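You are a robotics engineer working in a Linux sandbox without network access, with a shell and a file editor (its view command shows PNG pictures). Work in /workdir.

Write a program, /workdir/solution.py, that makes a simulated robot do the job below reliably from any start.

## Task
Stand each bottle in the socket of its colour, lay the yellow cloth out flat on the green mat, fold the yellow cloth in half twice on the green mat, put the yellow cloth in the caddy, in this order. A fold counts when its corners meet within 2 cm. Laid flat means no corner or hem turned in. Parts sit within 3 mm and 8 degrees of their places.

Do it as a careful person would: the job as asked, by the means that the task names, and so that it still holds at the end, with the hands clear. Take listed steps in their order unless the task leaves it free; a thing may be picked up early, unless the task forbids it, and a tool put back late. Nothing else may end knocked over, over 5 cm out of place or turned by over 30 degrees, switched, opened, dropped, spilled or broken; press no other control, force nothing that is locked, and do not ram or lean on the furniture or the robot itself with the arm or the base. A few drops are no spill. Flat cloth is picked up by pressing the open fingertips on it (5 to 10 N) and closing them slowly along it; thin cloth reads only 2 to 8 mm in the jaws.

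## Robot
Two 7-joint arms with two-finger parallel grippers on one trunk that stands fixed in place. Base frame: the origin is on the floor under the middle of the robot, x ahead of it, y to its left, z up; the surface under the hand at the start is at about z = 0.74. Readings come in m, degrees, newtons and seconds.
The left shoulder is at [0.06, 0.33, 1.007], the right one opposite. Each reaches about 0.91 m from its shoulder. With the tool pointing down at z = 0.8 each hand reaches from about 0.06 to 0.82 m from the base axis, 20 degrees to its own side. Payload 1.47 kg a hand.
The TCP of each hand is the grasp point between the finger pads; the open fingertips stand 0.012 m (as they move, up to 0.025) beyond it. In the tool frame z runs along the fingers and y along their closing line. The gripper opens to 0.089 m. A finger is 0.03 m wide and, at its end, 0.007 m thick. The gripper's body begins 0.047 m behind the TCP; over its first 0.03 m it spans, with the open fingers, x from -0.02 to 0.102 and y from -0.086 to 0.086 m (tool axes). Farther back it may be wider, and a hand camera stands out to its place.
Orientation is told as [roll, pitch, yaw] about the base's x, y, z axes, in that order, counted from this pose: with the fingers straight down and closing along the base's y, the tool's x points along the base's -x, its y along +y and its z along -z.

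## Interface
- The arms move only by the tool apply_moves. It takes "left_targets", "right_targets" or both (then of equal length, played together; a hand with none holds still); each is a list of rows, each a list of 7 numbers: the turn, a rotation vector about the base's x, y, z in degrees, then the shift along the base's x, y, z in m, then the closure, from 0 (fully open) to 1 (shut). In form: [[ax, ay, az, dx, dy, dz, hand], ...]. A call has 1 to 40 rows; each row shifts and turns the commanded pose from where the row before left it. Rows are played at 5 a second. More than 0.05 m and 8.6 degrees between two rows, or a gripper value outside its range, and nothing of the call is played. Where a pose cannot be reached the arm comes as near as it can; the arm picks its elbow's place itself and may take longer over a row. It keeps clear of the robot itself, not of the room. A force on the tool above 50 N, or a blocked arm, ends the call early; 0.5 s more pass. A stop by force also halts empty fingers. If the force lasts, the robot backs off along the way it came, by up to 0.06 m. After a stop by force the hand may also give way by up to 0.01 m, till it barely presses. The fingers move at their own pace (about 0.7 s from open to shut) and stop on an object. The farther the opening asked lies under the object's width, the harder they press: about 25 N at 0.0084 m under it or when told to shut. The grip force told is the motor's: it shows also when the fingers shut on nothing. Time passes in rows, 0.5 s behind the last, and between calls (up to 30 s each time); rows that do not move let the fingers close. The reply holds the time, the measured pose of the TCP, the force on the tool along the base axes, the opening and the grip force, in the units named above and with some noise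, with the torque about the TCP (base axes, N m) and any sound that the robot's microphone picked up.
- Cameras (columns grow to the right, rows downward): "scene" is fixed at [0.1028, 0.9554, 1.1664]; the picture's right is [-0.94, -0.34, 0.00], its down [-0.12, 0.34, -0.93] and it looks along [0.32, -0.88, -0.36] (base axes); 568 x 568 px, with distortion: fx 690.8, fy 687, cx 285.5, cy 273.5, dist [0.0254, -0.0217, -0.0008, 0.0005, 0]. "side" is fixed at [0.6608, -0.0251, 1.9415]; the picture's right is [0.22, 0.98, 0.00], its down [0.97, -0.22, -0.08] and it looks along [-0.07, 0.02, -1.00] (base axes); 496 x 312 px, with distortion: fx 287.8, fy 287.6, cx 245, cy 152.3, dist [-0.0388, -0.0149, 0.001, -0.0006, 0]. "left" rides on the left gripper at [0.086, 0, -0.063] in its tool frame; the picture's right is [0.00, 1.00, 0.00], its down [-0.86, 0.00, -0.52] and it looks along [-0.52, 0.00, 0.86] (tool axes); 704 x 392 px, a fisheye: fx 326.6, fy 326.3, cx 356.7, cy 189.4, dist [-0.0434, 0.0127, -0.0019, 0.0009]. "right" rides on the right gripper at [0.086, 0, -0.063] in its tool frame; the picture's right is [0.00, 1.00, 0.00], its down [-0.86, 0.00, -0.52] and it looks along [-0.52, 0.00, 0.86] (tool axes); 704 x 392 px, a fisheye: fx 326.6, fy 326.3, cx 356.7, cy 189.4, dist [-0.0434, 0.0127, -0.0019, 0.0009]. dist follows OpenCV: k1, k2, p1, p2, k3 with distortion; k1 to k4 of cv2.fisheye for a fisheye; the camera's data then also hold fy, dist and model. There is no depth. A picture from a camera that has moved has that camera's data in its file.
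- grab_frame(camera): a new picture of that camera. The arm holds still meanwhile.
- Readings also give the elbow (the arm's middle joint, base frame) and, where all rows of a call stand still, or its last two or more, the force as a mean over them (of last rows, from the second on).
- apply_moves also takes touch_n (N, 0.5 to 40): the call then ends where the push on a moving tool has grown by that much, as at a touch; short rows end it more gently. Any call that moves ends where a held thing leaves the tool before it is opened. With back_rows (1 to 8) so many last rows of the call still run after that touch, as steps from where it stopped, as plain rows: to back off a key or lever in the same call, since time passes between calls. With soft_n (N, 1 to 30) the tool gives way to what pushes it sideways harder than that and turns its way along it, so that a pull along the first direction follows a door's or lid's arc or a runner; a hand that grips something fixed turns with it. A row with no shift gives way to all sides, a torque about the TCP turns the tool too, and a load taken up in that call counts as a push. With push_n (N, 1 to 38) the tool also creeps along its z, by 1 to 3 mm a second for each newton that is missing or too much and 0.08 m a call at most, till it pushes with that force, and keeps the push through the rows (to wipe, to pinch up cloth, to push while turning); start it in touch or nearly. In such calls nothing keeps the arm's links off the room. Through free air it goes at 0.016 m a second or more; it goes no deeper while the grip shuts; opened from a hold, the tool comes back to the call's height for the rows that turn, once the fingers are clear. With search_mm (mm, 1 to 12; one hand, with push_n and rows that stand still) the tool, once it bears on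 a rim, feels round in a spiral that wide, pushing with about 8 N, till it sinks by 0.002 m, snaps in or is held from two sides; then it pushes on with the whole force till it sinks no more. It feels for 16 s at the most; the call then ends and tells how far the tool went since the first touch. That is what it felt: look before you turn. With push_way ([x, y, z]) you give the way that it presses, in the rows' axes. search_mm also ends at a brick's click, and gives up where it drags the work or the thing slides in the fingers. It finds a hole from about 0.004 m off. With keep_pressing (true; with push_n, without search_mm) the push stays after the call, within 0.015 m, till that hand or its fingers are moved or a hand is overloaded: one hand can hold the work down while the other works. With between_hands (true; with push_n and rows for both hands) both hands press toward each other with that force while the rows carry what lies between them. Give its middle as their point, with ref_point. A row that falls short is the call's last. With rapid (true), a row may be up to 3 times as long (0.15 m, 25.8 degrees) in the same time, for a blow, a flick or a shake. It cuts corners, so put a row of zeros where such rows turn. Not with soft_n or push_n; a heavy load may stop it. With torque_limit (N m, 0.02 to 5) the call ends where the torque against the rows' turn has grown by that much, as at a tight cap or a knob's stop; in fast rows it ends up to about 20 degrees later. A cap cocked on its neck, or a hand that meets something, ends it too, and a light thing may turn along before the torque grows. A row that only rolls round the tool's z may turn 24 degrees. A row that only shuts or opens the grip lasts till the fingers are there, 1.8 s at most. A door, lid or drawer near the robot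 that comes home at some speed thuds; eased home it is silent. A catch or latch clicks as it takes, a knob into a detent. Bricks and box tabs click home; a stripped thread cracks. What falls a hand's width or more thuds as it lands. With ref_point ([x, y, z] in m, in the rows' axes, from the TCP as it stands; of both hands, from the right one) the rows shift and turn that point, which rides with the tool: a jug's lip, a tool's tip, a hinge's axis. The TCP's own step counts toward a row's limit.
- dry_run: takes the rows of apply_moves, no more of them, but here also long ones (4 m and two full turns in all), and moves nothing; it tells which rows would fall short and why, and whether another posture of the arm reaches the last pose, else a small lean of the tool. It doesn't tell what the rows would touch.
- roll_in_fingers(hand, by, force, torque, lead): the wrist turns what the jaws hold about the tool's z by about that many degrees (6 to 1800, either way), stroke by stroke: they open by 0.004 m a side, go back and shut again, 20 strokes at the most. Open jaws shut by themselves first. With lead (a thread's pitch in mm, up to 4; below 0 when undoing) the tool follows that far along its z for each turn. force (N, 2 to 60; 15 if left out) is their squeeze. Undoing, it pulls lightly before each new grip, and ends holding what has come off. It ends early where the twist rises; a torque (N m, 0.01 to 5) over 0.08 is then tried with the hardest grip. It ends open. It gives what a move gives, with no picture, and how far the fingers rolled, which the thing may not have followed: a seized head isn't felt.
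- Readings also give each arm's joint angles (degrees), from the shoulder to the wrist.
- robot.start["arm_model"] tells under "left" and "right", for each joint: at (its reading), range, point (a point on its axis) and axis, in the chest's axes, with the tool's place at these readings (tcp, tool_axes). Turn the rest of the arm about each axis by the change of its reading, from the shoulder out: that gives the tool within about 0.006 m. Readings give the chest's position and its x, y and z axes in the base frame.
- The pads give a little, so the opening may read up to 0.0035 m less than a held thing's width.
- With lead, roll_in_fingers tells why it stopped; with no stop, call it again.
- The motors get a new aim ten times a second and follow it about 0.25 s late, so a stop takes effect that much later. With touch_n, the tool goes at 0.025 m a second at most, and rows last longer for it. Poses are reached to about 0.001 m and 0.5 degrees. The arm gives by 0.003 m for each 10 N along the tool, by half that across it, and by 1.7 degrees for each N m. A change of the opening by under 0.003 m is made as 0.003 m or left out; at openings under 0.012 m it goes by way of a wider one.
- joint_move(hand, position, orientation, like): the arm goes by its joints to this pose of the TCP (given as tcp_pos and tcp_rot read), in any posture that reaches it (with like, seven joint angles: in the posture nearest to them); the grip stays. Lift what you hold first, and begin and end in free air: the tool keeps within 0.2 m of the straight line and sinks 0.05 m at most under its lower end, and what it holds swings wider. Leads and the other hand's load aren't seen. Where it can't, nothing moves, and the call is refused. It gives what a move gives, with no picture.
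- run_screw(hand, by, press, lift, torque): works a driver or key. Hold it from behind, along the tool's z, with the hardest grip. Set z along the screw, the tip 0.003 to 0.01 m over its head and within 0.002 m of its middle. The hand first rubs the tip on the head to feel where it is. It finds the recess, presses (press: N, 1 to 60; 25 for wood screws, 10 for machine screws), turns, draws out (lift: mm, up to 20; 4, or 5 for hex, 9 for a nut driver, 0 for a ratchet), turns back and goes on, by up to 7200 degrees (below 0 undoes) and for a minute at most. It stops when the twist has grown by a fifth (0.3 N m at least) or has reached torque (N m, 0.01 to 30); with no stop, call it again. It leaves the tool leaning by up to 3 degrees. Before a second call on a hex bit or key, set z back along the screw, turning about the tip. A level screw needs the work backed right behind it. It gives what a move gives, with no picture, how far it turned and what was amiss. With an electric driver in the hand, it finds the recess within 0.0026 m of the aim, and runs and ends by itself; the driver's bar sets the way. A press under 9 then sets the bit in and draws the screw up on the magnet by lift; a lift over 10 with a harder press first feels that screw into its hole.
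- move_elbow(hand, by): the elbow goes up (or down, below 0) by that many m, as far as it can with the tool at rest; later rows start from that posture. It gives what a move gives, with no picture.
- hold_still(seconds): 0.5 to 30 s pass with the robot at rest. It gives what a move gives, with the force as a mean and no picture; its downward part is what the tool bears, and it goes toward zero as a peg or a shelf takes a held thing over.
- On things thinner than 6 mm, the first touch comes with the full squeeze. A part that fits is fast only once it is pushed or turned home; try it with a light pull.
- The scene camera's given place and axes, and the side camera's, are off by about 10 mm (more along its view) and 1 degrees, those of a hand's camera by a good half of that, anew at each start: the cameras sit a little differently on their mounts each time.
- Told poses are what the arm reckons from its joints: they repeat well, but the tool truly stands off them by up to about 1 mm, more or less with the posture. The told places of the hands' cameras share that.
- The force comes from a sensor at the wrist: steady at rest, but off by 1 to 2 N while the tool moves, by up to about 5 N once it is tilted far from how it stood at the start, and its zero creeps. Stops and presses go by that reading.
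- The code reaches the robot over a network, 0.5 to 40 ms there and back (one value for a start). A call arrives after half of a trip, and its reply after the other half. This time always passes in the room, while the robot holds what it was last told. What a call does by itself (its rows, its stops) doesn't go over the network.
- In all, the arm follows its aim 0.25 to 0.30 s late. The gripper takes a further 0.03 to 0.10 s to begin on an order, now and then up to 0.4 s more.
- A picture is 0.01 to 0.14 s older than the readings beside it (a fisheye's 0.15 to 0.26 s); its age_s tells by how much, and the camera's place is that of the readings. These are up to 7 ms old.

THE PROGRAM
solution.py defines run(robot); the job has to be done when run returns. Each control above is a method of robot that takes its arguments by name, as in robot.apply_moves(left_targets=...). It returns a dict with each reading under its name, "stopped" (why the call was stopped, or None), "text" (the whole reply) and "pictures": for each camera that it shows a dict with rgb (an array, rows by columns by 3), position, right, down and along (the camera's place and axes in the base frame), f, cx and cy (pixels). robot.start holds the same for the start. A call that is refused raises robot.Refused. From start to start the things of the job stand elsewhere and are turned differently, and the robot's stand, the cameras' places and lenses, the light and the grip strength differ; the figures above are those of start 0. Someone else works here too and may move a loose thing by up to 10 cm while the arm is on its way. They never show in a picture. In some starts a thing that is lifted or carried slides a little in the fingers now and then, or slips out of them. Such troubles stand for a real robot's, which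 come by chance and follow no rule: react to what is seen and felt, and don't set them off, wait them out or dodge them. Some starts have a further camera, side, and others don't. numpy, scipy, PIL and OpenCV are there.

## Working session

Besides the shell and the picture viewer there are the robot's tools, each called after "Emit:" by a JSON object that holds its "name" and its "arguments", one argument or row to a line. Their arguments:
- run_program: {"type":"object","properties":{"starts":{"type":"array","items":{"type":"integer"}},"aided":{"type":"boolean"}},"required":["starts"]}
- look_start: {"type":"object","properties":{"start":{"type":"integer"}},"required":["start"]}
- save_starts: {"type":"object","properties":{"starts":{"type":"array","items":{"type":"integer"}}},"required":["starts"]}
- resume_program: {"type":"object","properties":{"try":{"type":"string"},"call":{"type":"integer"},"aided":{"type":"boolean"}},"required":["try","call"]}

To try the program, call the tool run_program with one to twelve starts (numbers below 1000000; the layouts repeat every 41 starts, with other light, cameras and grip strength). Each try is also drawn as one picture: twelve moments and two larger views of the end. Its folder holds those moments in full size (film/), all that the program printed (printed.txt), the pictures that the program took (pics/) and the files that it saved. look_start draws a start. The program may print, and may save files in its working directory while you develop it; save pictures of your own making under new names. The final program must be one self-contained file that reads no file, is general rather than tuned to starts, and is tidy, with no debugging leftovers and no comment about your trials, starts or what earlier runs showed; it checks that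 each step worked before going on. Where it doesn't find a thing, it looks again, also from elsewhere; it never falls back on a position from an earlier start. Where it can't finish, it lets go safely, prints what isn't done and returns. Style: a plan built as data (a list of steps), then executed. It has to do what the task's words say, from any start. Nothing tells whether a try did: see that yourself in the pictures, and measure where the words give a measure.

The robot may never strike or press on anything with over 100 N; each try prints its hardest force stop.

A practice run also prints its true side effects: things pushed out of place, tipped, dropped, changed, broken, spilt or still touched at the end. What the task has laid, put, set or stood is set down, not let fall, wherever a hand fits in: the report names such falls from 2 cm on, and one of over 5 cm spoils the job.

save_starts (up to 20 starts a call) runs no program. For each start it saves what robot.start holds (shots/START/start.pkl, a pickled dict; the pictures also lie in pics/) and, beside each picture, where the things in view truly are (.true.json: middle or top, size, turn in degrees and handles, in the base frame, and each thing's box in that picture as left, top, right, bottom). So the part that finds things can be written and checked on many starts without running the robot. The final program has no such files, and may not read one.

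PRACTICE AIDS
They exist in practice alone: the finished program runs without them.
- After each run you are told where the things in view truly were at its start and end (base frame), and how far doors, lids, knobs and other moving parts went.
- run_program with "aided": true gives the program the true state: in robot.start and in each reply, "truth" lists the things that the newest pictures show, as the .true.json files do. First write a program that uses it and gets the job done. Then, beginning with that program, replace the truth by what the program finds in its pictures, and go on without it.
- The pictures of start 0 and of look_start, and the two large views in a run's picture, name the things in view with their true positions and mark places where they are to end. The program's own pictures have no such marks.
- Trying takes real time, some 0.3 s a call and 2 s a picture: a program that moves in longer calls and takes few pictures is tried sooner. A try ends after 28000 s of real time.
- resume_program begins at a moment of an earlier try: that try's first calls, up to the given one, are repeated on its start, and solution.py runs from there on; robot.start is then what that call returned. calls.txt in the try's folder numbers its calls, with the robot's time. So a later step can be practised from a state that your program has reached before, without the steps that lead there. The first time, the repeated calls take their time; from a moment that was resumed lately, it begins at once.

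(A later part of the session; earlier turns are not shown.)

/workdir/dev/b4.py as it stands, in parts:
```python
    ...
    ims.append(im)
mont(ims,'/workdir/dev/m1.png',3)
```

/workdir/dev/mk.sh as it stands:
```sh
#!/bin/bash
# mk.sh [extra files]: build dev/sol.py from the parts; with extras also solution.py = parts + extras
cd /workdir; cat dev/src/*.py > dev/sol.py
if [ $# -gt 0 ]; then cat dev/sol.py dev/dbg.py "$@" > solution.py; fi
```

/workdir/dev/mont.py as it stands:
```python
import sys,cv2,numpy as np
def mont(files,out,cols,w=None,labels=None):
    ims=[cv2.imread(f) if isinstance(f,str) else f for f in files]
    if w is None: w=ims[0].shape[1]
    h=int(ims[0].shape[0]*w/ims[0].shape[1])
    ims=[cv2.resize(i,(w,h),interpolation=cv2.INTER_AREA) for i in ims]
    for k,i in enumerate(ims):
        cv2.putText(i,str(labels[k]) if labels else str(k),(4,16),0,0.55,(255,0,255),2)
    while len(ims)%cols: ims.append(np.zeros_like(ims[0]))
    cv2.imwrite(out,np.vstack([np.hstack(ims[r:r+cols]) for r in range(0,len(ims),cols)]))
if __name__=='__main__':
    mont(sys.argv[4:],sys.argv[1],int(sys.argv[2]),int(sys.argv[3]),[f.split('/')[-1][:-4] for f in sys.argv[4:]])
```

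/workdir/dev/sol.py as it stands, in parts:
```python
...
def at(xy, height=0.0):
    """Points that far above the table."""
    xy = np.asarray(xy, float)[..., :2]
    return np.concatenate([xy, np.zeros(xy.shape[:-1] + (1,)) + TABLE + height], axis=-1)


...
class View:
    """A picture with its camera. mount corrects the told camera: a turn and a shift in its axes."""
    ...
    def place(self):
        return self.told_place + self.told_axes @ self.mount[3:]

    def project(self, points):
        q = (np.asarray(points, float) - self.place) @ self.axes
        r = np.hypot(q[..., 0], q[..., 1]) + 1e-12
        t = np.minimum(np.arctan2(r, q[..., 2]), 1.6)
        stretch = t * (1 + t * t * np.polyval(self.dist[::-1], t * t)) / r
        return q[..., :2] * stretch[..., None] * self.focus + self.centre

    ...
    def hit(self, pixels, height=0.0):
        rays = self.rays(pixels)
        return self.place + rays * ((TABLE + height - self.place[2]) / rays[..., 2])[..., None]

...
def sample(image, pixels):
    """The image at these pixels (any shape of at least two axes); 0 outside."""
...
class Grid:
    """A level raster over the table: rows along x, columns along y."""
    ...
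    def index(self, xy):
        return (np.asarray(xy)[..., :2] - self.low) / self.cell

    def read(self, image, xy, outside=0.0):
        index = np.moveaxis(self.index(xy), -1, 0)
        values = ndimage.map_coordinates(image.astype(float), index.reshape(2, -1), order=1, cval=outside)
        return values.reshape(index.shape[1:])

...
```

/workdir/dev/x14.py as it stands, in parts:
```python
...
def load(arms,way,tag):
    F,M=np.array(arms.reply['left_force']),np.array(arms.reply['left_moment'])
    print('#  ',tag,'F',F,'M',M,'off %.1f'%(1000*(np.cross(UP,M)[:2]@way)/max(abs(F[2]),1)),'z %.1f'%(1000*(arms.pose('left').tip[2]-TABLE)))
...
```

```bash
cd /workdir/dev; cat src/25_cloth.py src/30_job.py src/45_room.py
```

```text
# ---------------------------------------------------------------- seeing the mat and the cloth

CLOTH = 0.31                                # the length of the cloth's hems
MAT = vec(0.54, 0.75)


def largest(mask):
    labels, count = ndimage.label(mask)
    return labels == 1 + np.argmax(np.bincount(labels.ravel(), minlength=2)[1:]) if count else mask


def find_mat(views):
    """The mat's near right and far left corners, by its near and left edges, or None."""
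    grid = Grid((0.1, -0.5), (1.0, 0.7), 0.003)
    seen = np.zeros(grid.shape, bool)
    for view in views:
        red, yellow = view.tones()
        pixels = view.project(at(grid.xy))
        seen |= (sample(np.hypot(red, yellow) < 0.09, pixels) > 0.5) & view.inside(pixels)
    xy = grid.xy[largest(ndimage.binary_opening(seen, iterations=3))]
    if len(xy) * grid.cell ** 2 < 0.08:
        return None
    near_right = vec(np.percentile(xy[:, 0], 0.5) - 0.002, np.percentile(xy[:, 1], 99.5) + 0.002 - MAT[1])
    return near_right, near_right + MAT


def yellow_share(view, xy, radius):
    """How much of the mat round xy shows yellow."""
    spots = xy + radius * np.linspace(0.2, 1, 5)[:, None, None] * heading(np.arange(0, 360, 30))
    return float((sample(view.tones()[1], view.project(at(spots))) > 0.4).mean())


def fit_line(points):
    """A point on the best line through these points, its direction from first to last, and the largest miss."""
    middle = points.mean(axis=0)
    way = np.linalg.svd(points - middle, full_matrices=False)[2][0]
    way = way * np.sign(way @ (points[-1] - points[0]) or 1)
    return middle, way, float(abs((points - middle) @ across(way)).max())


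def crossing(first, second):
    (a, u, _), (b, v, _) = first, second
    return a + u * ((b - a) @ across(v)) / (u @ across(v) or 1e-9)


@dataclass
class Corner:
    """A point of the cloth's outline that may be one of its own corners."""
    place: np.ndarray
    inward: np.ndarray
    angle: float
    index: int                              # along the outline
    promise: float


class Cloth:
    """The cloth's footprint: the spots that the nearest view shows yellow, where the others roughly agree."""
    STEP = 0.002

    def __init__(self, views, mat, height=0.002):
        self.grid = grid = Grid((0.1, -0.35), (0.95, 0.8), 0.0015)
        on_mat = ((grid.xy > mat[0] + 0.008) & (grid.xy < mat[1] - 0.008)).all(axis=-1)
        nearest, mask, agreed = np.full(grid.shape, 9.0), np.zeros(grid.shape, bool), np.ones(grid.shape, bool)
        for view in views:
            pixels = view.project(at(grid.xy, height))
            red, yellow, light = (sample(image, pixels) for image in (*view.tones(), view.val))
            own = (yellow > 0.40) | ndimage.binary_erosion(on_mat & (red > 0.18) & (yellow > 0.08))
            own &= (red > 0.02) & (red < 0.34 + 0.17 * yellow) & (light > 0.1)
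            distance = np.where(view.clear(pixels), norm(grid.xy - view.place[:2]), 9.0)
            mask = np.where(distance < nearest, own, mask)
            agreed &= ndimage.binary_dilation(own | (distance > 0.5), iterations=4)
            nearest = np.minimum(nearest, distance)
        unseen = nearest > 1
        self.mask = ndimage.binary_fill_holes(largest(ndimage.binary_opening(mask & agreed)))
        self.area = self.mask.sum() * grid.cell ** 2
        self.found = self.area > 0.06 * CLOTH ** 2
        if self.found:
            self.whole = not (ndimage.binary_dilation(self.mask, iterations=2) & unseen).any()
            self.middle = grid.xy[self.mask].mean(axis=0)
            self.outline = self.trace()
            back, ahead = (unit(np.roll(self.outline, k, axis=0) - self.outline) for k in (10, -10))
            self.angles = np.degrees(np.arctan2((across(ahead) * back).sum(axis=1), (ahead * back).sum(axis=1))) % 360

    def trace(self):
        """The outline in even steps, counterclockwise."""
        contour = max(cv2.findContours(np.uint8(self.mask), cv2.RETR_EXTERNAL, cv2.CHAIN_APPROX_NONE)[0], key=len)
        points = self.grid.low + self.grid.cell * contour[:, 0, ::-1]
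        points = points if cv2.contourArea(np.float32(points), True) > 0 else points[::-1]
        points = ndimage.gaussian_filter1d(points, 0.8, axis=0, mode="wrap")
        points = np.vstack([points, points[:1]])
        run = np.append(0, np.cumsum(norm(np.diff(points, axis=0))))
        steps = np.arange(0, run[-1] - self.STEP / 2, self.STEP)
        return np.column_stack([np.interp(steps, run, points[:, k]) for k in (0, 1)])

    def stretch(self, index, start, end):
        """The outline between two distances from one of its points."""
        count = round(abs(end - start) / self.STEP) + 1
        return self.outline[(index + np.round(np.linspace(start, end, count) / self.STEP).astype(int)) % len(self.outline)]

    def covers(self, xy):
        return self.grid.read(self.mask, xy) > 0.5

    def corners(self):
        """The outline's sharp, outward turns, counterclockwise."""
        angle, found = self.angles, []
        for index in np.flatnonzero((angle == ndimage.minimum_filter1d(angle, 21, mode="wrap")) & (angle < 140)):
            sides = [fit_line(self.stretch(index, 0.006 * sign, 0.04 * sign)) for sign in (1, -1)]
            opening = (bearing(sides[1][1]) - bearing(sides[0][1])) % 360
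            blunt = norm(crossing(*sides) - self.outline[index]) * np.sin(np.radians(min(opening, 90) / 2))
            doubt = (max(opening - 95, 0) / 20 + max(80 - opening, 0) / 60 + min(blunt / 0.004, 2)
                     + min(max(side[2] for side in sides) / 0.004, 1))
            found.append(Corner(self.outline[index], heading(bearing(sides[0][1]) + opening / 2), opening, index, 3 - doubt))
        return found

    def hem_promise(self, first, second):
        """How much the outline from one corner on to another looks like one hem."""
        angles = np.roll(self.angles, -first.index)[:(second.index - first.index) % len(self.angles)]
        length, span = len(angles) * self.STEP, norm(second.place - first.place)
        kinks = (abs(angles[10:-10] - 175) - 15).clip(0).sum() / 10
        return 8 * min(span, CLOTH) - 30 * max(span - CLOTH - 0.015, 0) - 15 * max(length - CLOTH - 0.02, 0) - kinks / 30

    def box(self):
        """The corners, counterclockwise, of the four straight sides that fit the outline."""
        corners = cv2.boxPoints(cv2.minAreaRect(np.float32(self.outline * 1000))).astype(float) / 1000
        corners = corners if cv2.contourArea(np.float32(corners), True) > 0 else corners[::-1]
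        for reach in (0.03, 0.012):
            lines = []
            for a, b in zip(corners, np.roll(corners, -1, axis=0)):
                along, aside = (self.outline - a) @ unit(b - a), (self.outline - a) @ across(unit(b - a))
                near = np.flatnonzero((abs(along / norm(b - a) - 0.5) < 0.38) & (abs(aside) < reach))
                lines.append(fit_line(self.outline[near[np.argsort(along[near])]] if len(near) > 15 else np.array([a, b])))
            corners = np.array([crossing(lines[k - 1], lines[k]) for k in range(4)])
        return corners

    def flaw(self):
        """How far the outline is off its box at the worst."""
        box = self.box()
        rim = np.vstack([np.linspace(a, b, 100, endpoint=False) for a, b in zip(box, np.roll(box, -1, axis=0))])
        apart = norm(rim[:, None] - self.outline)
        return max(apart.min(axis=0).max(), apart.min(axis=1).max())

    def corner_flaws(self):
        """The corners of its box, each with how far the cloth stays off it."""
        return [(corner, norm(self.outline - corner).min()) for corner in self.box()]

    def sides(self):
        """The lengths of its box's sides, the shortest first."""
        box = self.box()
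        return np.sort(norm(box - np.roll(box, 1, axis=0)))

    def fits(self, width, length, under, over, flaw):
        """Whether it is a rectangle of that size, within these bounds."""
        beyond = self.sides() - (width, width, length, length)
        return self.whole and ((-under < beyond) & (beyond < over)).all() and self.flaw() < flaw


# ---------------------------------------------------------------- the job

OWN_SIDE = {"left": (0.0, 0.6), "right": (-0.3, 0.15)}     # the y's at which a hand clears the resting one
OUTLOOKS = ((0.0, 0.0), (-0.06, -0.06), (0.05, 0.05))       # where to look from next, when a look has not done


def above(hand, pose, height=HOVER):
    return reachable(hand, replace(pose, tip=at(pose.tip, height)))


class Job:
    """What is known of the table, and the hands that work on it."""

    def __init__(self, robot):
        self.arms = Arms(robot)
        self.mat = None
        self.caddy = None
        self.home = None                    # where the caddy stood before it was slid aside
        self.bottles = {}
        self.cloth = None
        self.aim = None                     # where the cloth is to be looked for
        self.surveys = 0
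        self.spreads = []                   # the cloth's area before each spreading
        self.laid_by = []                   # where the hands let go of it after the last one
        self.touch_ups = 0                  # how often it has been smoothed since
        self.pulls = 0                      # how often it has been pulled square since
        self.folded = False                 # whether it has been laid down folded
        self.pinches = 0                    # how often the strip has been pinched for the second fold

    def rest_pose(self, hand):
        tip = vec(0.36, 0.46, 0.98) if hand == "left" else vec(0.27, -0.32, 1.0)
        return Pose(tip, 180.0 * SIDE[hand], vec(0, 0), OPEN)

    def rise(self, *hands, height=0.2):
        poses = {h: self.arms.pose(h) for h in hands}
        low = {h: above(h, p, height) for h, p in poses.items() if p.tip[2] < TABLE + height - 0.005}
        if low:
            self.arms.travel(low)

    def rest(self, hand):
        if norm(self.arms.pose(hand).tip - self.rest_pose(hand).tip) > 0.02:
            self.rise(hand)
            self.arms.travel({hand: self.rest_pose(hand)})

    def look_from(self, hand, xy, height=0.2, yaw=180.0):
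        self.rest(OTHER[hand])
        self.rise(hand)
        pose = self.arms.viewpoint(hand, xy, height, yaw * SIDE[hand])
        pose.tip[1] = np.clip(pose.tip[1], *OWN_SIDE[hand])
        self.arms.travel({hand: reachable(hand, pose)}, rest=2)
        return self.arms.look(hand)

    def look_with_both(self, xy, apart, gap):
        self.rise(*HANDS)
        self.arms.travel({h: self.arms.viewpoint(h, xy + vec(0, SIDE[h] * apart / 2), 0.32, 180.0 * SIDE[h], gap=gap)
                          for h in HANDS}, rest=2)
        return [self.arms.look(h) for h in HANDS]

    def look_at_caddy(self, hand):
        """Looks where the caddy is by now and which bottles stand in their sockets."""
        self.bottles = {}
        views = [self.look_from(hand, in_caddy(self.caddy, (0.04, -0.04)), yaw=yaw) for yaw in (150, 220)]
        caddy, edges = fit_caddy(views, self.caddy)
        if edges < 120:
            raise Trouble("the caddy is not where it was")
        places = {bottle: fit_bottle(views, bottle, in_caddy(caddy, bottle.socket)) for bottle in BOTTLES}
        self.caddy, self.bottles = caddy, {bottle: xy for bottle, (xy, share) in places.items() if share > 0.35}

    def look_at_cloth(self):
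        """Looks at the cloth from both hands, again and from elsewhere until all of it shows."""
        xy, self.cloth = self.mat[0] + (0.2, MAT[1] - 0.2) if self.aim is None else self.aim, None
        for aside in (*OUTLOOKS, (0.0, -0.25), (0.0, 0.0)):
            cloth = Cloth(self.look_with_both(np.clip(xy + aside, (0.34, -0.05), (0.6, 0.4)), 0.34, 0.014), self.mat)
            if cloth.found:
                self.cloth = cloth
                self.aim = xy = cloth.middle
                if cloth.whole:
                    break
        if not self.cloth:
            raise Trouble("the cloth is not to be seen")


def survey(job):
    """Finds the mat, the caddy and the bottles, and sets the hands' cameras right by the caddy's rings."""
    aside = vec(*OUTLOOKS[job.surveys % len(OUTLOOKS)])
    job.surveys += 1
    job.bottles = {}
    views = job.look_with_both(vec(0.52, 0.05) + aside, 0.4, OPEN)
    guesses = [caddy for caddy in (job.caddy, spot_caddy(views)) if caddy is not None]
    job.caddy = None
    if not guesses:
        raise Trouble("the caddy is not to be seen")
    caddy, _ = max((fit_caddy(views, guess) for guess in guesses), key=lambda fit: fit[1])
    middle = in_caddy(caddy, (0.04, -0.04)) + aside / 2
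    for hand in HANDS[::-1]:
        for yaw, outward in ((250, 0.06), (160, 0.0), (70, 0.0)):
            views.append(job.look_from(hand, middle + vec(0, outward * SIDE[hand]), yaw=yaw))
    caddy, edges = fit_caddy(views, caddy, list(job.arms.mount.values()))
    job.mat = find_mat(views[:2])
    if edges < 600 or job.mat is None:
        job.arms.mount = {hand: np.zeros(6) for hand in HANDS}
        raise Trouble("the caddy or the mat is not to be seen")
    job.caddy = caddy
    job.bottles = find_bottles(views[2:], caddy[:2], 0.3)
    if len(job.bottles) < len(BOTTLES):
        raise Trouble("a bottle is not to be seen")


# ---------------------------------------------------------------- making room

FREE_WALLS = (vec(-0.107, 0.0), vec(0.0, 0.118))        # the middles of the tray's walls that no socket stands at
CADDY_WEIGHT = vec(0.06, -0.05)                         # its centre of mass with the bottles in their sockets
LANE_WIDTH = CLOTH + 0.10


def wall_grips(job, way):
    """Hands and poses astride a wall of the tray, in line with the caddy's weight, the best first."""
    local = turned(way, -job.caddy[2])
    wall = max(FREE_WALLS, key=lambda w: abs(unit(w) @ local))
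    normal = unit(wall)
    in_line = CADDY_WEIGHT + local * ((wall - CADDY_WEIGHT) @ normal) / (local @ normal)
    bottles, options = bottle_points(job.bottles), []
    for along in np.linspace(-0.07, 0.07, 15):
        spot = wall + along * across(normal)
        tip = at(in_caddy(job.caddy, spot), RIM - 0.015)
        near_cloth = job.cloth.covers(tip[:2] + 0.025 * heading(np.arange(0, 360, 30))).any()
        for hand in HANDS:
            for yaw in bearing(across(normal)) + job.caddy[2] + np.arange(-720, 720, 180):
                pose = Pose(tip, yaw, gap=0.022)
                ends = (pose, pose.shifted(np.append(way, 0)))
                if yaw_fits(hand, pose, 40) and all(slack(hand, p) > 0 for p in ends) and clearance(pose, bottles) > 0.006:
                    astray = max(abs(p.tip[1] - np.clip(p.tip[1], *OWN_SIDE[hand])) for p in ends)
                    cost = norm(spot - in_line) + astray + 0.1 * near_cloth + 1e-4 * abs(yaw - easy_yaw(hand, tip))
                    options.append((cost, hand, pose))
    return [option[1:] for option in sorted(options, key=lambda o: o[0])]


def slide_caddy(job, way):
    """Takes the caddy by its wall, slides it that far and looks where it has come to."""
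    arms, grips_found = job.arms, wall_grips(job, way)
    if not grips_found:
        raise Trouble("the hands can't get at the caddy's wall")
    hand, pose = grips_found[0]
    job.rest(OTHER[hand])
    job.rise(hand, height=HOVER)
    end = pose.shifted(np.append(way, 0))
    arms.tuck(hand, [above(hand, pose), pose, end])
    arms.go({hand: [above(hand, pose), pose.shifted(0.03 * UP)]})
    if arms.meets(hand, pose, 4):
        raise Trouble("the hand met something at the caddy's wall")
    arms.set_gap([hand], 0.0)
    job.bottles = {}
    arms.go({hand: replace(end, gap=0.0)}, step=0.006, rest=1)
    arms.set_gap([hand], pose.gap)
    arms.go({hand: [end.shifted(0.04 * UP), above(hand, end)]})
    job.caddy = job.caddy + np.append(way, 0)
    job.look_at_caddy(hand)


def room_wanted(job):
    """How far to the right the caddy has to go to leave the cloth a lane."""
    ys = caddy_corners(job.caddy)[:, 1]
    return min(ys.max() - (job.mat[1][1] - LANE_WIDTH), ys.min() - job.mat[0][1] + 0.003)


def make_room(job):
    job.home = job.caddy if job.home is None else job.home
    slide_caddy(job, vec(0, -room_wanted(job)))


def has_room(job):
    return room_wanted(job) < 0.012


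def put_caddy_back(job):
    slide_caddy(job, (job.home - job.caddy)[:2])


def caddy_is_back(job):
    return folded_twice(job) and (job.home is None or norm((job.home - job.caddy)[:2]) < 0.015)
```

```bash
cd /workdir/dev; cat src/50_spread.py; cat lim.py s1.py x15.py res.py rep.py dbg.py snap.py
```

```text
# ---------------------------------------------------------------- handling the cloth

CORNER_GAP, CORNER_DEPTH = 0.045, 0.016
HANG = 0.35                                 # fingertips that high hold a hem with the cloth clear of the table


def obstacles(job):
    """Points on the bottles and along the caddy's rim."""
    corners = caddy_corners(job.caddy)
    rim = np.vstack([np.linspace(a, b, 25) for a, b in zip(corners, np.roll(corners, -1, axis=0))])
    return np.vstack([bottle_points(job.bottles), at(rim, RIM), at(rim, RIM / 2)])


def lane(job):
    """The y of the middle of the strip of the mat that the cloth is worked on."""
    left, right = job.mat[1][1], caddy_corners(job.caddy)[:, 1].max()
    return max(left - 0.03 - CLOTH / 2, right + 0.06 + CLOTH / 2)


def pinch_pose(hand, xy, yaw, gap, points):
    """The pose of the open fingertips on the table round xy that leans least, or None."""
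    for lean in sorted(range(-36, 37, 4), key=abs):
        pose = Pose(at(xy + heading(yaw) * np.clip(lean / 15, -1, 1) * 0.008, 0.015 * abs(np.sin(np.radians(lean)))),
                    yaw, lean * heading(yaw), gap)
        if slack(hand, pose) > 0.002 and yaw_fits(hand, pose) and clearance(pose, points) > 0.004:
            return pose
    return None


def touch_down(job, poses, force):
    job.arms.go({h: p.shifted(0.003 * UP) for h, p in poses.items()}, step=0.004, touch_n=3)
    job.arms.play({h: [[0] * 6 + [p.gap]] * 3 for h, p in poses.items()}, push_n=force, push_way=[0, 0, -1])


def press(job, poses, force, onward=()):
    """Sets the fingertips on the cloth with that force, the elbows placed for the stations that follow."""
    arms = job.arms
    if None in poses.values():
        raise Trouble("the hands can't get at the cloth")
    arms.travel({h: above(h, p) for h, p in poses.items()})
    for hand, pose in poses.items():
        arms.tuck(hand, [pose, *(station[hand] for station in onward)])
    arms.go({h: [p.shifted(0.05 * UP), p.shifted(0.014 * UP)] for h, p in poses.items()})
    touch_down(job, poses, force)


def pinch(job, poses, onward=(), toward=np.zeros(2)):
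    """Presses the open fingertips on the cloth and closes them slowly along it; the one toward that way stays put."""
    press(job, poses, 7.5, onward)
    gaps = (*np.arange(max(p.gap for p in poses.values()) - 0.004, 0.011, -0.004), 0.0)
    rows = [[0, 0, 0, *(toward * (0.002 if gap else 0.004)), 0, gap] for gap in gaps]
    job.arms.play({h: rows for h in poses}, push_n=7.5, push_way=[0, 0, -1])
    if not all(job.arms.holds(h) for h in poses):
        raise Trouble("the fingers missed the cloth")


def carry(job, stations, **options):
    """Takes the hands that hold the cloth through these stations."""
    hands = list(stations[0])
    job.arms.go({h: [reachable(h, replace(s[h], gap=0.0)) for s in stations] for h in hands}, **options)
    if job.arms.lost or not all(job.arms.holds(h) for h in hands):
        raise Trouble("the cloth slipped from the fingers")


def drape(job, hand):
    """Lifts the cloth clear with one hand and lays it down lengthwise in the lane."""
    pose, near, y = job.arms.pose(hand), job.mat[0][0], lane(job) - 0.08 * (hand == "right")
    tips = (at(pose.tip, max(pose.tip[2] - TABLE, 0.3)), at((near + 0.06, y), 0.47), at((near + 0.09, y), 0.34),
            at((near + 0.3, y + 0.02), 0.025))
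    job.aim, job.laid_by = vec(near + 0.17, y), []
    carry(job, [{hand: Pose(tip, pose.yaw)} for tip in tips], step=0.03)
    job.arms.set_gap([hand], 0.03, rest=1)


# ---------------------------------------------------------------- spreading the cloth

@dataclass
class Grasp:
    """Both hands' poses at two corners of the cloth, and their yaws once it hangs between them."""
    poses: dict
    yaws: dict
    corners: tuple
    worth: float


def corner_poses(hand, corner, turn, points):
    """Ways to pinch a corner that is then to be turned by about so much: (cost, pose, yaw at the end)."""
    for end in (90.0 * SIDE[hand], 270.0 * SIDE[hand]):
        for skew in (0, -15, 15, -30, 30):
            centre = corner.place + CORNER_DEPTH * corner.inward
            pose = pinch_pose(hand, centre, end - turn + skew, CORNER_GAP, points)
            if pose:
                yield abs(skew) / 60 + (norm(pose.lean) / 36) ** 2 + 0.3 * (abs(end) > 180), pose, end


def plan_grasp(job, cloth):
    """The most promising two corners that the hands can pinch, or None."""
    points, corners = obstacles(job), [c for c in cloth.corners() if c.promise > -1]
    options = []
    for first, second in permutations(corners, 2):
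        held = [any(norm(corner.place - xy) < 0.07 for xy in job.laid_by) for corner in (first, second)]
        worth = first.promise + second.promise + cloth.hem_promise(first, second) - 4 * all(held)
        options += [(worth, first, second, 1), (worth - 1.0, second, first, -1)]
    best = None
    for worth, right, left, face in sorted(options, key=lambda o: -o[0]):
        swing = wrap(90 - bearing(left.place - right.place))
        if abs(swing) > 115 or (best and worth < best.worth):
            continue
        ways = []
        for hand, corner in zip(HANDS, (left, right)):
            turn = swing + wrap(90 + 90 * face - bearing(corner.inward) - swing, -45 * face * SIDE[hand])
            ways.append(list(corner_poses(hand, corner, turn, points)))
        for (a, p, p_end), (b, q, q_end) in sorted(((x, y) for x in ways[0] for y in ways[1]), key=lambda w: w[0][0] + w[1][0]):
            if min(clearance(p, gripper_points(q)), clearance(q, gripper_points(p))) > 0.02:
                value = worth - a - b - (swing / 115) ** 2
                if not best or value > best.worth:
                    best = Grasp({"left": p, "right": q}, {"left": p_end, "right": q_end}, (left, right), value)
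                break
    return best


def between_hands(yaws, x, y, span, height, turn=0, roll=0, lean=0):
    """Poses for the hands that hold a hem across the table: turned outward, leaning inward and back."""
    return {h: reachable(h, Pose(at((x, y + SIDE[h] * span / 2), height), yaws[h] + SIDE[h] * turn,
                                 vec(-lean, -SIDE[h] * roll), 0.0)) for h in HANDS}


def spread(job, grasp):
    """Lifts the cloth by two corners, draws it taut, and pulls it onto the table over the front edge."""
    arms, near, y = job.arms, job.mat[0][0], lane(job)
    pinch(job, grasp.poses, [between_hands(grasp.yaws, 0.40, y, span, HANG, roll=28) for span in (0.2, 0.38)])
    hem = grasp.poses["left"].tip - grasp.poses["right"].tip
    eased = {h: arms.pose(h).shifted(-0.015 * SIDE[h] * unit(hem)) for h in HANDS}
    carry(job, [{h: p.shifted(lift * UP) for h, p in eased.items()} for lift in (0.02, 0.08)], step=0.03)
    span = np.clip(norm(hem) - 0.04, 0.19, 0.3)
    carry(job, [between_hands(grasp.yaws, 0.40, y, span, HANG, roll=28)])
    carry(job, [between_hands(grasp.yaws, 0.40, y, 0.44, HANG, roll=28)], step=0.003, touch_n=2)
    span = norm(arms.pose("left").tip - arms.pose("right").tip) - 0.008
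    y += max(span - CLOTH, 0) / 3
    depth = CLOTH + 0.042 if span < CLOTH + 0.02 else 0.8 * CLOTH
    job.aim = vec(near + depth - CLOTH / 2, y)
    stations = [(-0.05, HANG - 0.03, 0, 28, 0), (-0.05, min(depth, CLOTH) - 0.10, 0, 28, 0), (0.07, 0.11, 20, 20, 5),
                (depth - 0.10, 0.06, 40, 10, -5), (depth - 0.02, 0.03, 45, 0, -25), (depth - 0.03, 0.014, 45, 0, -30)]
    carry(job, [between_hands(grasp.yaws, near + x, y, span, *rest) for x, *rest in stations], step=0.03)
    job.laid_by = [arms.pose(h).tip[:2] for h in HANDS]
    arms.set_gap(HANDS, 0.04, rest=1)
    arms.go({h: reachable(h, arms.pose(h).shifted(0.06 * UP)) for h in HANDS}, step=0.02)


def shake_out(job, corners, depth, gap):
    """Lifts the cloth by the first of these corners that a hand gets at, else by its middle, and lays it down anew."""
    points = obstacles(job)
    spots = [(c.place + depth * c.inward, bearing(c.inward)) for c in corners]
    spots += [(job.cloth.middle, way) for way in (0, 45, 90, 135)]
    poses = ((hand, pinch_pose(hand, xy, wrap(way + 90 + flip, 180 * SIDE[hand]), gap, points))
             for xy, way in spots for hand in HANDS for flip in (0, 180))
    hand, pose = next(((h, p) for h, p in poses if p), ("left", None))
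    job.rest(OTHER[hand])
    pinch(job, {hand: pose})
    drape(job, hand)


def unfold(job):
    """Takes the top layer alone, by a narrow pinch at the loose corner, so that the folds fall open."""
    job.folded, job.spreads = False, []
    shake_out(job, sorted(job.cloth.corners(), key=lambda c: c.place[0]), 0.028, 0.03)


def draw_back(job, length):
    """Presses on the two near corners and draws the cloth toward the robot, so that the far ones trail out flat."""
    cloth, box = job.cloth, job.cloth.box()
    left, right = sorted(box[np.argsort(box[:, 0])[:2]], key=lambda corner: -corner[1])
    way = across(unit(left - right))
    poses = {h: reachable(h, Pose(at(corner + 0.035 * unit(cloth.middle - corner)), bearing(way * -1) + 90 * SIDE[h], gap=0.0))
             for h, corner in zip(HANDS, (left, right))}
    press(job, poses, 3)
    job.arms.play({h: [[0, 0, 0, *(way * length / 8), 0, 0]] * 8 for h in HANDS}, push_n=3, push_way=[0, 0, -1])


def iron(job, corner, flaw):
    """Holds the cloth down with one fingertip while the other one, as the hand opens, strokes a corner out."""
    arms, inward, points = job.arms, unit(job.cloth.middle - corner), obstacles(job)
    stroke = min(2 * flaw + 0.028, 0.072)
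    holding, yaws = corner + (stroke + 0.014) * inward, bearing(inward) + np.arange(-630, 631, 180)
    ends = ((hand, pinch_pose(hand, holding - (0.012 + stroke) / 2 * inward, yaw, 0.012 + stroke, points))
            for hand in HANDS for yaw in sorted(yaws, key=lambda y: abs(y - arms.pose(hand).yaw)))
    hand, end = next(((h, p) for h, p in ends if p), ("left", None))
    job.rest(OTHER[hand])
    job.rise(hand, height=HOVER)
    press(job, {hand: end and end.shifted(np.append(stroke / 2 * inward, 0), gap=0.012)}, 6)
    rows = [[0, 0, 0, *(-0.002 * inward), 0, gap] for gap in np.arange(0.016, end.gap + 0.001, 0.004)]
    arms.play({hand: rows}, push_n=6, push_way=[0, 0, -1])


def flatten(job):
    """Does what brings the cloth nearer to lying flat."""
    cloth = job.cloth
    if job.folded and cloth.area < 0.7 * CLOTH ** 2:
        return unfold(job)
    if cloth.fits(CLOTH, CLOTH, 0.025, 0.02, 0.045) and job.touch_ups < 3:
        job.touch_ups += 1
        flawed = [(corner, flaw) for corner, flaw in cloth.corner_flaws() if flaw > 0.007]
        room = min(cloth.box()[:, 0].min() - job.mat[0][0] - 0.015, 0.045)
        if room > 0.012 and job.touch_ups == 1:
            draw_back(job, room)
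        else:
            for corner, flaw in flawed:
                iron(job, corner, flaw)
        return
    if cloth.area > 0.93 * CLOTH ** 2:
        job.laid_by = []
    job.touch_ups = job.pulls = 0
    job.spreads.append(cloth.area)
    stuck = len(job.spreads) > 3 and max(job.spreads[-3:]) < min(job.spreads[-4] + 0.03 * CLOTH ** 2, 0.93 * CLOTH ** 2)
    grasp = None if stuck else plan_grasp(job, cloth)
    if grasp:
        spread(job, grasp)
    else:
        corners = sorted(cloth.corners(), key=lambda c: -c.promise)
        job.spreads += [0.0] * 3
        shake_out(job, corners[len(job.spreads) % max(len(corners), 1):], CORNER_DEPTH, CORNER_GAP)


def on_mat(job):
    box = job.cloth.box()
    return ((box > job.mat[0] - 0.008) & (box < job.mat[1] + 0.008)).all()


def lies_flat(job):
    """The more has been tried, the less is asked of the corners' tips."""
    flaw = 0.008 + 0.001 * job.touch_ups + min(0.001 * len(job.spreads), 0.005)
    return on_mat(job) and job.cloth.fits(CLOTH, CLOTH, 0.010, 0.014, flaw)


def skew(cloth):
    """The ends of the shorter diagonal of the cloth's box, the left one first, and by how much it is shorter."""
    box = cloth.box()
    short, long = sorted((box[[k, k + 2]] for k in (0, 1)), key=lambda ends: norm(ends[0] - ends[1]))
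    return short[np.argsort(-short[:, 1])], norm(long[0] - long[1]) - norm(short[0] - short[1])


def pull_square(job):
    """Presses on both ends of the shorter diagonal and draws them apart."""
    (ends, lack), points = skew(job.cloth), obstacles(job)
    way, poses = unit(ends[0] - ends[1]), {}
    for hand, end in zip(HANDS, ends):
        xy = end - 0.05 * SIDE[hand] * way
        options = (pinch_pose(hand, xy, easy_yaw(hand, xy) + turn, 0.0, points) for turn in (0, 30, -30, 60, -60))
        poses[hand] = next(filter(None, options), None)
    job.pulls += 1
    press(job, poses, 4)
    stroke = (0.7 * lack + 0.009) / 2
    job.arms.play({h: [[0, 0, 0, *(SIDE[h] * way * stroke / 6), 0, 0]] * 6 for h in HANDS}, push_n=4, push_way=[0, 0, -1])


def lies_square(job):
    return lies_flat(job) and skew(job.cloth)[1] < 0.005 + 0.002 * job.pulls
PLAN=tuple(replace(s,tries=n) for s,n in zip(PLAN,(12,2,9,2,4,4,2,2)))
def bottles_stand(job): return len(job.bottles)==6
def has_room(job): return True
def caddy_is_back(job): return folded_twice(job)
def final(job): print('# ',(1000*(np.array(true_thing(job.arms.truth,'yellow cloth')['own_corners'])-(0,0,.74))).round().tolist())
def saved_look(job,run,a):
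    ds=[_pickle.load(open('/workdir/runs/%s/v%03d.pkl'%(run,k),'rb')) for k in (a,a+1)]
    job.cloth=Cloth([View(d['picture'],d['mount']) for d in ds],job.mat); job.aim=job.cloth.middle
_cof=close_on_flap
def close_on_flap(job,hand,path):
    job.arms.look(hand); snap(job,'up '+hand); _cof(job,hand,path); snap(job,'shut')
_carry=carry
def carry(job,st,**o):
    _carry(job,st,**o)
    if len(st)==7: snap(job,'down'); job.arms.look('left'); job.arms.look('right')
def go(robot):
    job=resumed(robot,'045_start44'); saved_look(job,'122_start44',3); LAST[0]='fold_second'
    fold_second(job); job.arms.look('left'); job.arms.look('right'); job.look_at_cloth(); final(job)
def run(robot):
    try: go(robot)
    except Trouble as e: print('# TROUBLE',e, open('log.txt').read().split('\n')[-2][-150:])
def bottles_stand(job): return True
def resumed(robot, run):
    """a Job as the run had it"""
    import glob
    job=revive(robot,run); job.arms.truth=None
    ds=[_pickle.load(open(f,'rb')) for f in sorted(glob.glob('/workdir/runs/%s/v*.pkl'%run))[:8]]
    views=[View(d['picture'],job.arms.mount[d['hand']]) for d in ds]
    job.caddy=job.home=fit_caddy(views,spot_caddy(views[:2]))[0]; job.mat=find_mat(views[:2]); job.bottles=find_bottles(views[2:],job.caddy[:2],0.3)
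    job.aim=vec(job.mat[0][0]+0.13,lane(job))
    return job
def snap(job):
    r=job.arms.robot.grab_frame(camera='scene'); c=true_thing(r.get('truth'),'yellow cloth')
    if c: print('# ',(np.array(c['own_corners'])-job.arms.pose('left').tip).round(3).tolist())
RUN=int(_os.getcwd().split('/')[-1].split('_')[0]) if _os.getcwd().split('/')[-1][0].isdigit() else 0
# ---- reports for development
import os as _os
START=int(_os.getcwd().split('start')[-1]); VAR=START//41
NAMES={'blue':'bike wash bottle','green':'wet lube bottle','orange':'chain cleaner bottle','white':'dry lube bottle','purple':'frame polish bottle','red':'tyre sealant bottle'}
_lac=Job.look_at_cloth; LAST=['start']
def _rep(job):
    n0=getattr(job.arms,'count',0)
    _lac(job); c=job.cloth; t=true_thing(job.arms.truth,'yellow cloth')
    o='# look %d%s %s A%.2f'%(job.arms.count,'+'*((job.arms.count-n0)//2-1),LAST[0],c.area/CLOTH**2)
    if c.area>0.9*CLOTH**2 or LAST[0][:4] in('fold','stow','put_','turn'): o+=' box %s f%d s%d'%(' '.join('%d'%round(x*1000) for x in c.sides()),round(c.flaw()*1000),round(skew(c)[1]*1000))
    if t:
        k=np.array(t['own_corners']); P=[(i,j) for i in range(4) for j in range(i)]
        d=np.sort([norm(k[i]-k[j]) for i,j in P]); e=np.sort([norm((k[i]-k[j])[:2]) for i,j in P]); I=lambda v:' '.join('%d'%round(x*1000) for x in v)
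        o+=' |%.2f z %s'%(t['lies_open'],I(k[:,2]-0.74))
        if LAST[0] in('fold_first','turn_strip') or (LAST[0]=='fold_second' and c.area>0.45*CLOTH**2): o+=' d %s xy %s'%(I(d[:2]),I(e[:2]))
        elif LAST[0] in('fold_second','stow','put_caddy_back','even_out'): o+=' d %s xy %s'%(I(d[-1:]),I(e[-1:]))
        elif t['lies_open']>0.9: o+=' d %s'%I(d[[0,1,4,5]])
    print(o+' t%d'%job.arms.reply['time_s'])
Job.look_at_cloth=_rep
def _named(f):
    def g(job,*a):
        LAST[0]=f.__name__; print('==',f.__name__,'call?',job.arms.reply['time_s'])
        try: return f(job,*a)
        except Trouble as e: print('# TROUBLE',f.__name__,str(e)[:70],'t%d'%job.arms.reply['time_s']); raise
    g.__name__=f.__name__; return g
_spread=spread
def spread(job,g):
    LAST[0]='spread'; t=true_thing(job.arms.truth,'yellow cloth')
    if t:
        k=np.array(t['own_corners'])[:,:2]; LAST[0]+='(%s)'%','.join('%d'%np.argmin(norm(k-c.place))+('' if norm(k-c.place).min()<0.012 else '?') for c in g.corners)
    _spread(job,g)
unfold=_named(unfold); draw_back=_named(draw_back); iron=_named(iron); shake_out=_named(shake_out)
_survey=survey
def survey(job):
    try: _survey(job)
    except Trouble as e: print('# TROUBLE survey',e,[b.name for b in job.bottles]); raise
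_fit_caddy=fit_caddy
def fit_caddy(v,*a):
    r=_fit_caddy(v,*a); print('   caddy',r,len(v)); return r
_follow=Arms.follow
def _fol(self,paths,rest=0,**o):
    _follow(self,paths,rest,**o)
    if 'push_n' in o and all(p[-1].gap==0 for p in paths.values()): print('# pinched',*['%.1f'%(1000*self.gap(h)) for h in paths],'from %.0f'%(1000*[*paths.values()][0][0].gap))
Arms.follow=_fol
def replan(): 
    global PLAN
    PLAN=tuple(replace(s,do=_named(globals()[s.do.__name__]),done=globals()[s.done.__name__]) for s in PLAN)
_run=run
def run(robot):
    replan(); _run(robot); print('# real %.0f'%(_time.time()-_T0))


# ---- development logging (not part of the final program)
import time as _time, pickle as _pickle
_play, _look = Arms.play, Arms.look
_T0 = _time.time()
def _log_play(self, rows, **options):
    t = _time.time(); guess = {}
    for h, r in rows.items():
        q = self.angles(h); tcp, ax = self.chain[h].solve(q)[:2]
        for row in r:
            tcp = tcp + row[3:6]; ax = Rotation.from_rotvec(row[:3], degrees=True).as_matrix() @ ax; q = self.chain[h].track(q, tcp, ax)
        guess[h] = self.chain[h].solve(q)[3][1][1:].round(2)
    try:
        _play(self, rows, **options)
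    finally:
        L = self.reply
        x = [l[:100] for l in L['text'].split('\n') if not any(l.startswith(k) for k in ('time_s', 'left_', 'right_', 'chest', 'stops so', 'hardest press', 'left joints allow', 'right joints allow')) and 'as was asked' not in l]
        if VERBOSE or x:
            print('   . n%d t%.1f r%.0f' % (len(next(iter(rows.values()))), L['time_s'], _time.time() - t),
                  *['%s%s y%.0f l%s F%s g%.1f b%s p%s' % (h[0], self.pose(h).tip.round(4).tolist(), self.pose(h).yaw, self.pose(h).lean.round().tolist(), L[h + '_force'], L[h + '_finger_gap'] * 1000, self.chain[h].solve(self.angles(h))[3][1][1:].round(2), guess[h]) for h in rows],
                  'TOUCH' if self.touched else '', *x)
def _log_look(self, hand):
    r = self.robot.grab_frame(camera=hand)
    self.truth = r.get('truth')
    self.count = getattr(self, 'count', 0) + 1
    v = View(r['pictures'][hand], self.mount[hand]); v.truth = self.truth; v.number = self.count
    if SAVE:
        _pickle.dump(dict(picture=r['pictures'][hand], hand=hand, mount=self.mount[hand].copy(), truth=self.truth, t=self.reply['time_s'],
                          state={k: x for k, x in self.reply.items() if k not in ('pictures', 'truth')}), open('v%03d.pkl' % self.count, 'wb'))
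    return v
_tuck = Arms.tuck
def _log_tuck(self, hand, way):
    q = self.angles(hand); t = _time.time(); t0 = self.reply['time_s']
    n = _tuck(self, hand, way)
    if VERBOSE and self.reply['time_s'] != t0:
        print('   . tuck', hand, q.round().tolist(), self.angles(hand).round().tolist(), self.chain[hand].solve(self.angles(hand))[3].round(2).tolist(), 't%.1f r%.0f' % (self.reply['time_s'], _time.time() - t), self.reply['stopped'] or '')
    return n
Arms.tuck = _log_tuck
Arms.play, Arms.look = _log_play, _log_look
VERBOSE, SAVE = True, True
def true_thing(truth, name):
    if isinstance(truth, dict): truth = truth.get('things', truth)
    return next((t for t in truth or [] if t['name'] == name), None)
def spy(arms, cam='scene'):
    r = arms.robot.grab_frame(camera=cam)
    c = true_thing(r.get('truth'), 'yellow cloth')
    if c: print('   CLOTH', c['own_corners'], c['lies_open'], c['top_z'])
    return c

import sys as _sys
class _Quiet:
    """sends everything to log.txt; only lines that start with # are printed"""
    def __init__(self): self.f = open('log.txt', 'w'); self.out = _sys.stdout; self.line = ''
    def write(self, s):
        self.f.write(s); self.f.flush(); self.line += s
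        while '\n' in self.line:
            l, self.line = self.line.split('\n', 1)
            if l.startswith(('#', 'Not done')): self.out.write(l + '\n'); self.out.flush()
    def flush(self): pass
_sys.stdout = _Quiet()
np.set_printoptions(suppress=True, precision=4, linewidth=200)
def revive(robot, run):
    """a Job with the mounts and caddy of an earlier run"""
    import glob, re
    job = Job(robot)
    for f in sorted(glob.glob('/workdir/runs/%s/v*.pkl' % run))[8:]:
        d = _pickle.load(open(f, 'rb')); job.arms.mount[d['hand']][:] = d['mount']
    return job
def which(robot, runs):
    """the earlier run that this resumed one continues"""
    import os
    s = os.getcwd().split('start')[-1]
    return next(r for r in runs if r.endswith('start' + s))
def corners_now(job):
    r=job.arms.robot.grab_frame(camera='scene'); c=true_thing(r.get('truth'),'yellow cloth')
    return None if not c else np.array(c['own_corners'])
def snap(job,tag,hand='left'):
    k=corners_now(job); p=job.arms.pose(hand)
    if k is not None: print('# ',tag,'g%.1f'%(job.arms.gap(hand)*1000),*[','.join('%d'%round(1000*x) for x in c-p.tip) for c in k],'D%d'%(1000*norm(k[:,None]-k).max()))
```

```bash
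cd /workdir; cat runs/123_start44/printed.txt; tail -12 runs/123_start44/calls.txt | cut -c1-160; ls runs/123_start44; grep -n "def even_out" -A22 dev/src_v*/*.py dev/*.py | head -60; ls dev
```

```text
# pinched 6.3 from 50
#  up left g47.4 0,9,19 287,-84,10 288,-83,9 -1,8,9 D302
# pinched 4.4 from 48
#  shut g4.4 3,7,25 265,-78,8 266,-77,7 0,6,14 D278
#  up right g3.3 5,12,22 237,-44,-43 238,-42,-44 3,9,12 D248
# pinched 3.3 from 48
#  shut g3.3 5,12,22 237,-44,-43 238,-42,-44 3,9,12 D248
#  lying 0.0
#  down g3.3 2,8,24 20,-12,2 21,-11,1 1,6,14 D35
# look 9 fold_second A0.28 box 155 158 166 173 f11 s7 |0.27 z 1 3 1 5 d 20 xy 20 t339
#  [[622.0, 345.0, 1.0], [613.0, 331.0, 3.0], [614.0, 332.0, 1.0], [605.0, 349.0, 5.0]]
185 326.5 s grab_frame
186 326.6 s grab_frame
187 327.9 s apply_moves
188 329.0 s apply_moves
189 331.0 s apply_moves
190 333.1 s apply_moves
191 335.0 s apply_moves
192 336.9 s apply_moves
193 337.9 s joint_move
194 339.5 s apply_moves
195 339.6 s grab_frame
196 339.6 s grab_frame
calls.txt
film
film.png
log.txt
pics
printed.txt
solution.py
v001.pkl
v002.pkl
v003.pkl
v004.pkl
v005.pkl
v006.pkl
v007.pkl
v008.pkl
v009.pkl
dev/src_v2/60_fold.py:96:def even_out(job):
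dev/src_v2/60_fold.py-97-    """Lets the layers hang straight from the corner that joins them, and lays them down anew."""
dev/src_v2/60_fold.py-98-    job.relaid += 1
dev/src_v2/60_fold.py-99-    stations = over_the_edge(job, 0)
dev/src_v2/60_fold.py-100-    lift_by_corner(job, stations)
dev/src_v2/60_fold.py-101-    lay_down(job, stations, vec(1, 0))
dev/src_v2/60_fold.py-102-
dev/src_v2/60_fold.py-103-
dev/src_v2/60_fold.py-104-def folded_once(job):
dev/src_v2/60_fold.py-105-    return on_mat(job) and job.cloth.fits(CLOTH / 2, CLOTH, 0.012, np.array([0.012, 0.012, 0.018, 0.018]), 0.012)
dev/src_v2/60_fold.py-106-
dev/src_v2/60_fold.py-107-
dev/src_v2/60_fold.py-108-def folded_twice(job):
dev/src_v2/60_fold.py-109-    return on_mat(job) and job.cloth.fits(CLOTH / 2, CLOTH / 2, 0.012, 0.016, 0.014)
dev/src_v2/60_fold.py-110-
dev/src_v2/60_fold.py-111-
dev/src_v2/60_fold.py-112-def quartered(job):
dev/src_v2/60_fold.py-113-    """Whether the cloth is folded twice, or near enough to be evened out."""
dev/src_v2/60_fold.py-114-    rough = job.relaid < 2 and job.cloth.fits(CLOTH / 2, CLOTH / 2, 0.035, 0.06, 0.06)
dev/src_v2/60_fold.py-115-    return job.fold_way is not None and (rough or folded_twice(job))
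dev/src_v2/60_fold.py-116-
dev/src_v2/60_fold.py-117-
dev/src_v2/60_fold.py-118-# ---------------------------------------------------------------- into the caddy
a1.py
a2.py
a3.py
a4.py
a5.py
a6.py
a7.py
a8.py
a9.py
b1.py
b2.py
b3.py
b4.py
b5.py
b6.py
b7.py
b8.py
b9.py
base.py
both.py
c1.py
c2.py
c3.py
c4.py
c5.py
cl.py
close.py
dbg.py
geo.py
hands.py
hands2.py
hands3.py
hands4.py
kin.py
last.sh
lim.py
m1.png
m2.png
mk.sh
mock.py
mont.py
off.py
old_60_scoop.py
rep.py
res.py
s1.py
sc.py
scn.py
seq.py
smoke.py
smoke2.py
snap.py
sol.py
src
src_v1
src_v2
src_v3
summ.py
t1.py
t10.py
t11.py
t12.py
t13.py
t14.py
t15.py
t16.py
t17.py
t18.py
t19.py
t2.py
t20.py
t21.py
t22.py
t23.py
t24.py
t3.py
t4.py
t5.py
t6.py
t7.py
t8.py
t9.py
top.py
u1.py
u2.py
u3.py
u4.py
u5.py
u6.py
u7.py
u8.py
u9.py
v1.py
v2.py
v3.py
v4.py
v5.py
v6.py
v7.py
w1.py
w2.py
w3.py
w4.py
w5.py
w6.py
x1.py
x10.py
x11.py
x12.py
x13.py
x14.py
x15.py
x2.py
x3.py
x4.py
x5.py
x6.py
x7.py
x8.py
x9.py
y1.py
y2.py
y3.py
```

```bash
cd /workdir/dev; cat top.py | head -40; cat hands4.py | head -30; cat seq.py
```

```text
import sys; sys.path.insert(0,'/workdir/dev')
from geo import *; from mont import mont
def top(png,x0=0.22,x1=0.72,y0=0.1,y1=0.7,res=0.001,z=0.741,grid=True):
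    v=load(png); im=v.warp([x0,y0,z],[0,res,0],[res,0,0],int((y1-y0)/res),int((x1-x0)/res))[...,::-1].copy()
    if grid:
        for x in np.arange(np.ceil(x0*10)/10,x1,0.1):
            for y in np.arange(np.ceil(y0*10)/10,y1,0.1):
                p=(int((y-y0)/res),int((x-x0)/res)); cv2.drawMarker(im,p,(255,0,0),0,7); cv2.putText(im,'%.1f,%.1f'%(x,y),p,0,0.3,(255,255,255))
    return im
if __name__=='__main__':
    mont([top(f) for f in sys.argv[2:]],'/workdir/dev/m2.png',int(sys.argv[1]),labels=[f.split('/')[-1][:-4] for f in sys.argv[2:]])
import glob,cv2,sys,numpy as np
from mont import mont
# hands4.py hand first last cols runs...
hand,a,b,cols=sys.argv[1],int(sys.argv[2]),int(sys.argv[3]),int(sys.argv[4]); ims=[]
for r in sys.argv[5:]:
    fs=sorted(glob.glob('/workdir/runs/%s*/pics/*%s.png'%(r,hand)))
    ims+=[cv2.resize(cv2.imread(f)[175:355,257:457],None,fx=1.7,fy=1.7,interpolation=cv2.INTER_CUBIC) for f in fs[a:b or None]]
mont([np.uint8(255*(i/255.)**0.7) for i in ims],'m1.png',cols)
import glob,cv2,sys,numpy as np
from mont import mont
# seq.py cols runs...: all hand pictures in order, cut round the fingers
ims=[]
for r in sys.argv[2:]:
    r,_,sl=r.partition(':'); fs=[f for f in sorted(glob.glob('/workdir/runs/%s*/pics/*.png'%r),key=lambda f:int(f.split('/')[-1].split('_')[0])) if 'left' in f or 'right' in f]
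    if sl: fs=eval('fs[%s]'%sl)
    ims+=[cv2.resize(cv2.imread(f)[110:390,197:517],None,fx=1.15,fy=1.15,interpolation=cv2.INTER_CUBIC) for f in fs]
mont([np.uint8(255*(i/255.)**0.75) for i in ims],'m1.png',int(sys.argv[1]))
```

```bash
cd /workdir/dev; cat > rect.py <<'E'
# rect.py run a b ... : rectified top views of saved looks round the true cloth, true corners marked
import sys,pickle; exec(open('/workdir/dev/sol.py').read())
from mont import mont
def rect(run,k,half=0.11,cell=0.0005,mid=None,h=0.003):
    d=pickle.load(open('/workdir/runs/%s/v%03d.pkl'%(run,k),'rb')); v=View(d['picture'],d['mount'])
    t=d['truth']; t=t.get('things',t) if isinstance(t,dict) else t
    c=next((x for x in t or [] if x['name']=='yellow cloth'),None); K=np.array(c['own_corners']) if c else None
    if mid is None: mid=np.array(c.get('middle',c.get('top')))[:2] if c else v.place[:2]
    g=Grid(mid-half,mid+half,cell); im=sample(v.rgb,v.project(at(g.xy,h))).clip(0,255).astype(np.uint8)[::-1,::-1,::-1].copy()
    if c is not None:
        for i,p in enumerate(K):
            q=np.array(g.shape)-1-g.index(v.hit(v.project(p),h)); cv2.circle(im,(int(q[1]),int(q[0])),2,(0,0,255),-1); cv2.putText(im,str(i),(int(q[1])+3,int(q[0])),0,0.35,(255,255,255))
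    return im
if __name__=='__main__':
    half=float(sys.argv[1]); ims=[]; L=[]
    for a in sys.argv[3:]:
        r,ks=a.split(':'); import glob; r=glob.glob('/workdir/runs/%s*'%r)[0].split('/')[-1]
        for k in ks.split(','): ims.append(rect(r,int(k),half,half/220)); L.append('%s %s'%(r[4:],k))
    mont(ims,'/workdir/dev/m1.png',int(sys.argv[2]),labels=L)
E
./mk.sh; python3 rect.py 0.11 2 123_start44:8,9 124_start44:8,9
```

```text
Traceback (most recent call last):
  File "/workdir/dev/rect.py", line 18, in <module>
    for k in ks.split(','): ims.append(rect(r,int(k),half,half/220)); L.append('%s %s'%(r[4:],k))
                                       ~~~~^^^^^^^^^^^^^^^^^^^^^^^^
  File "/workdir/dev/rect.py", line 8, in rect
    if mid is None: mid=np.array(c.get('middle',c.get('top')))[:2] if c else v.place[:2]
                        ~~~~~~~~~~~~~~~~~~~~~~~~~~~~~~~~~~~~~~^^^^
IndexError: too many indices for array: array is 0-dimensional, but 1 were indexed
```

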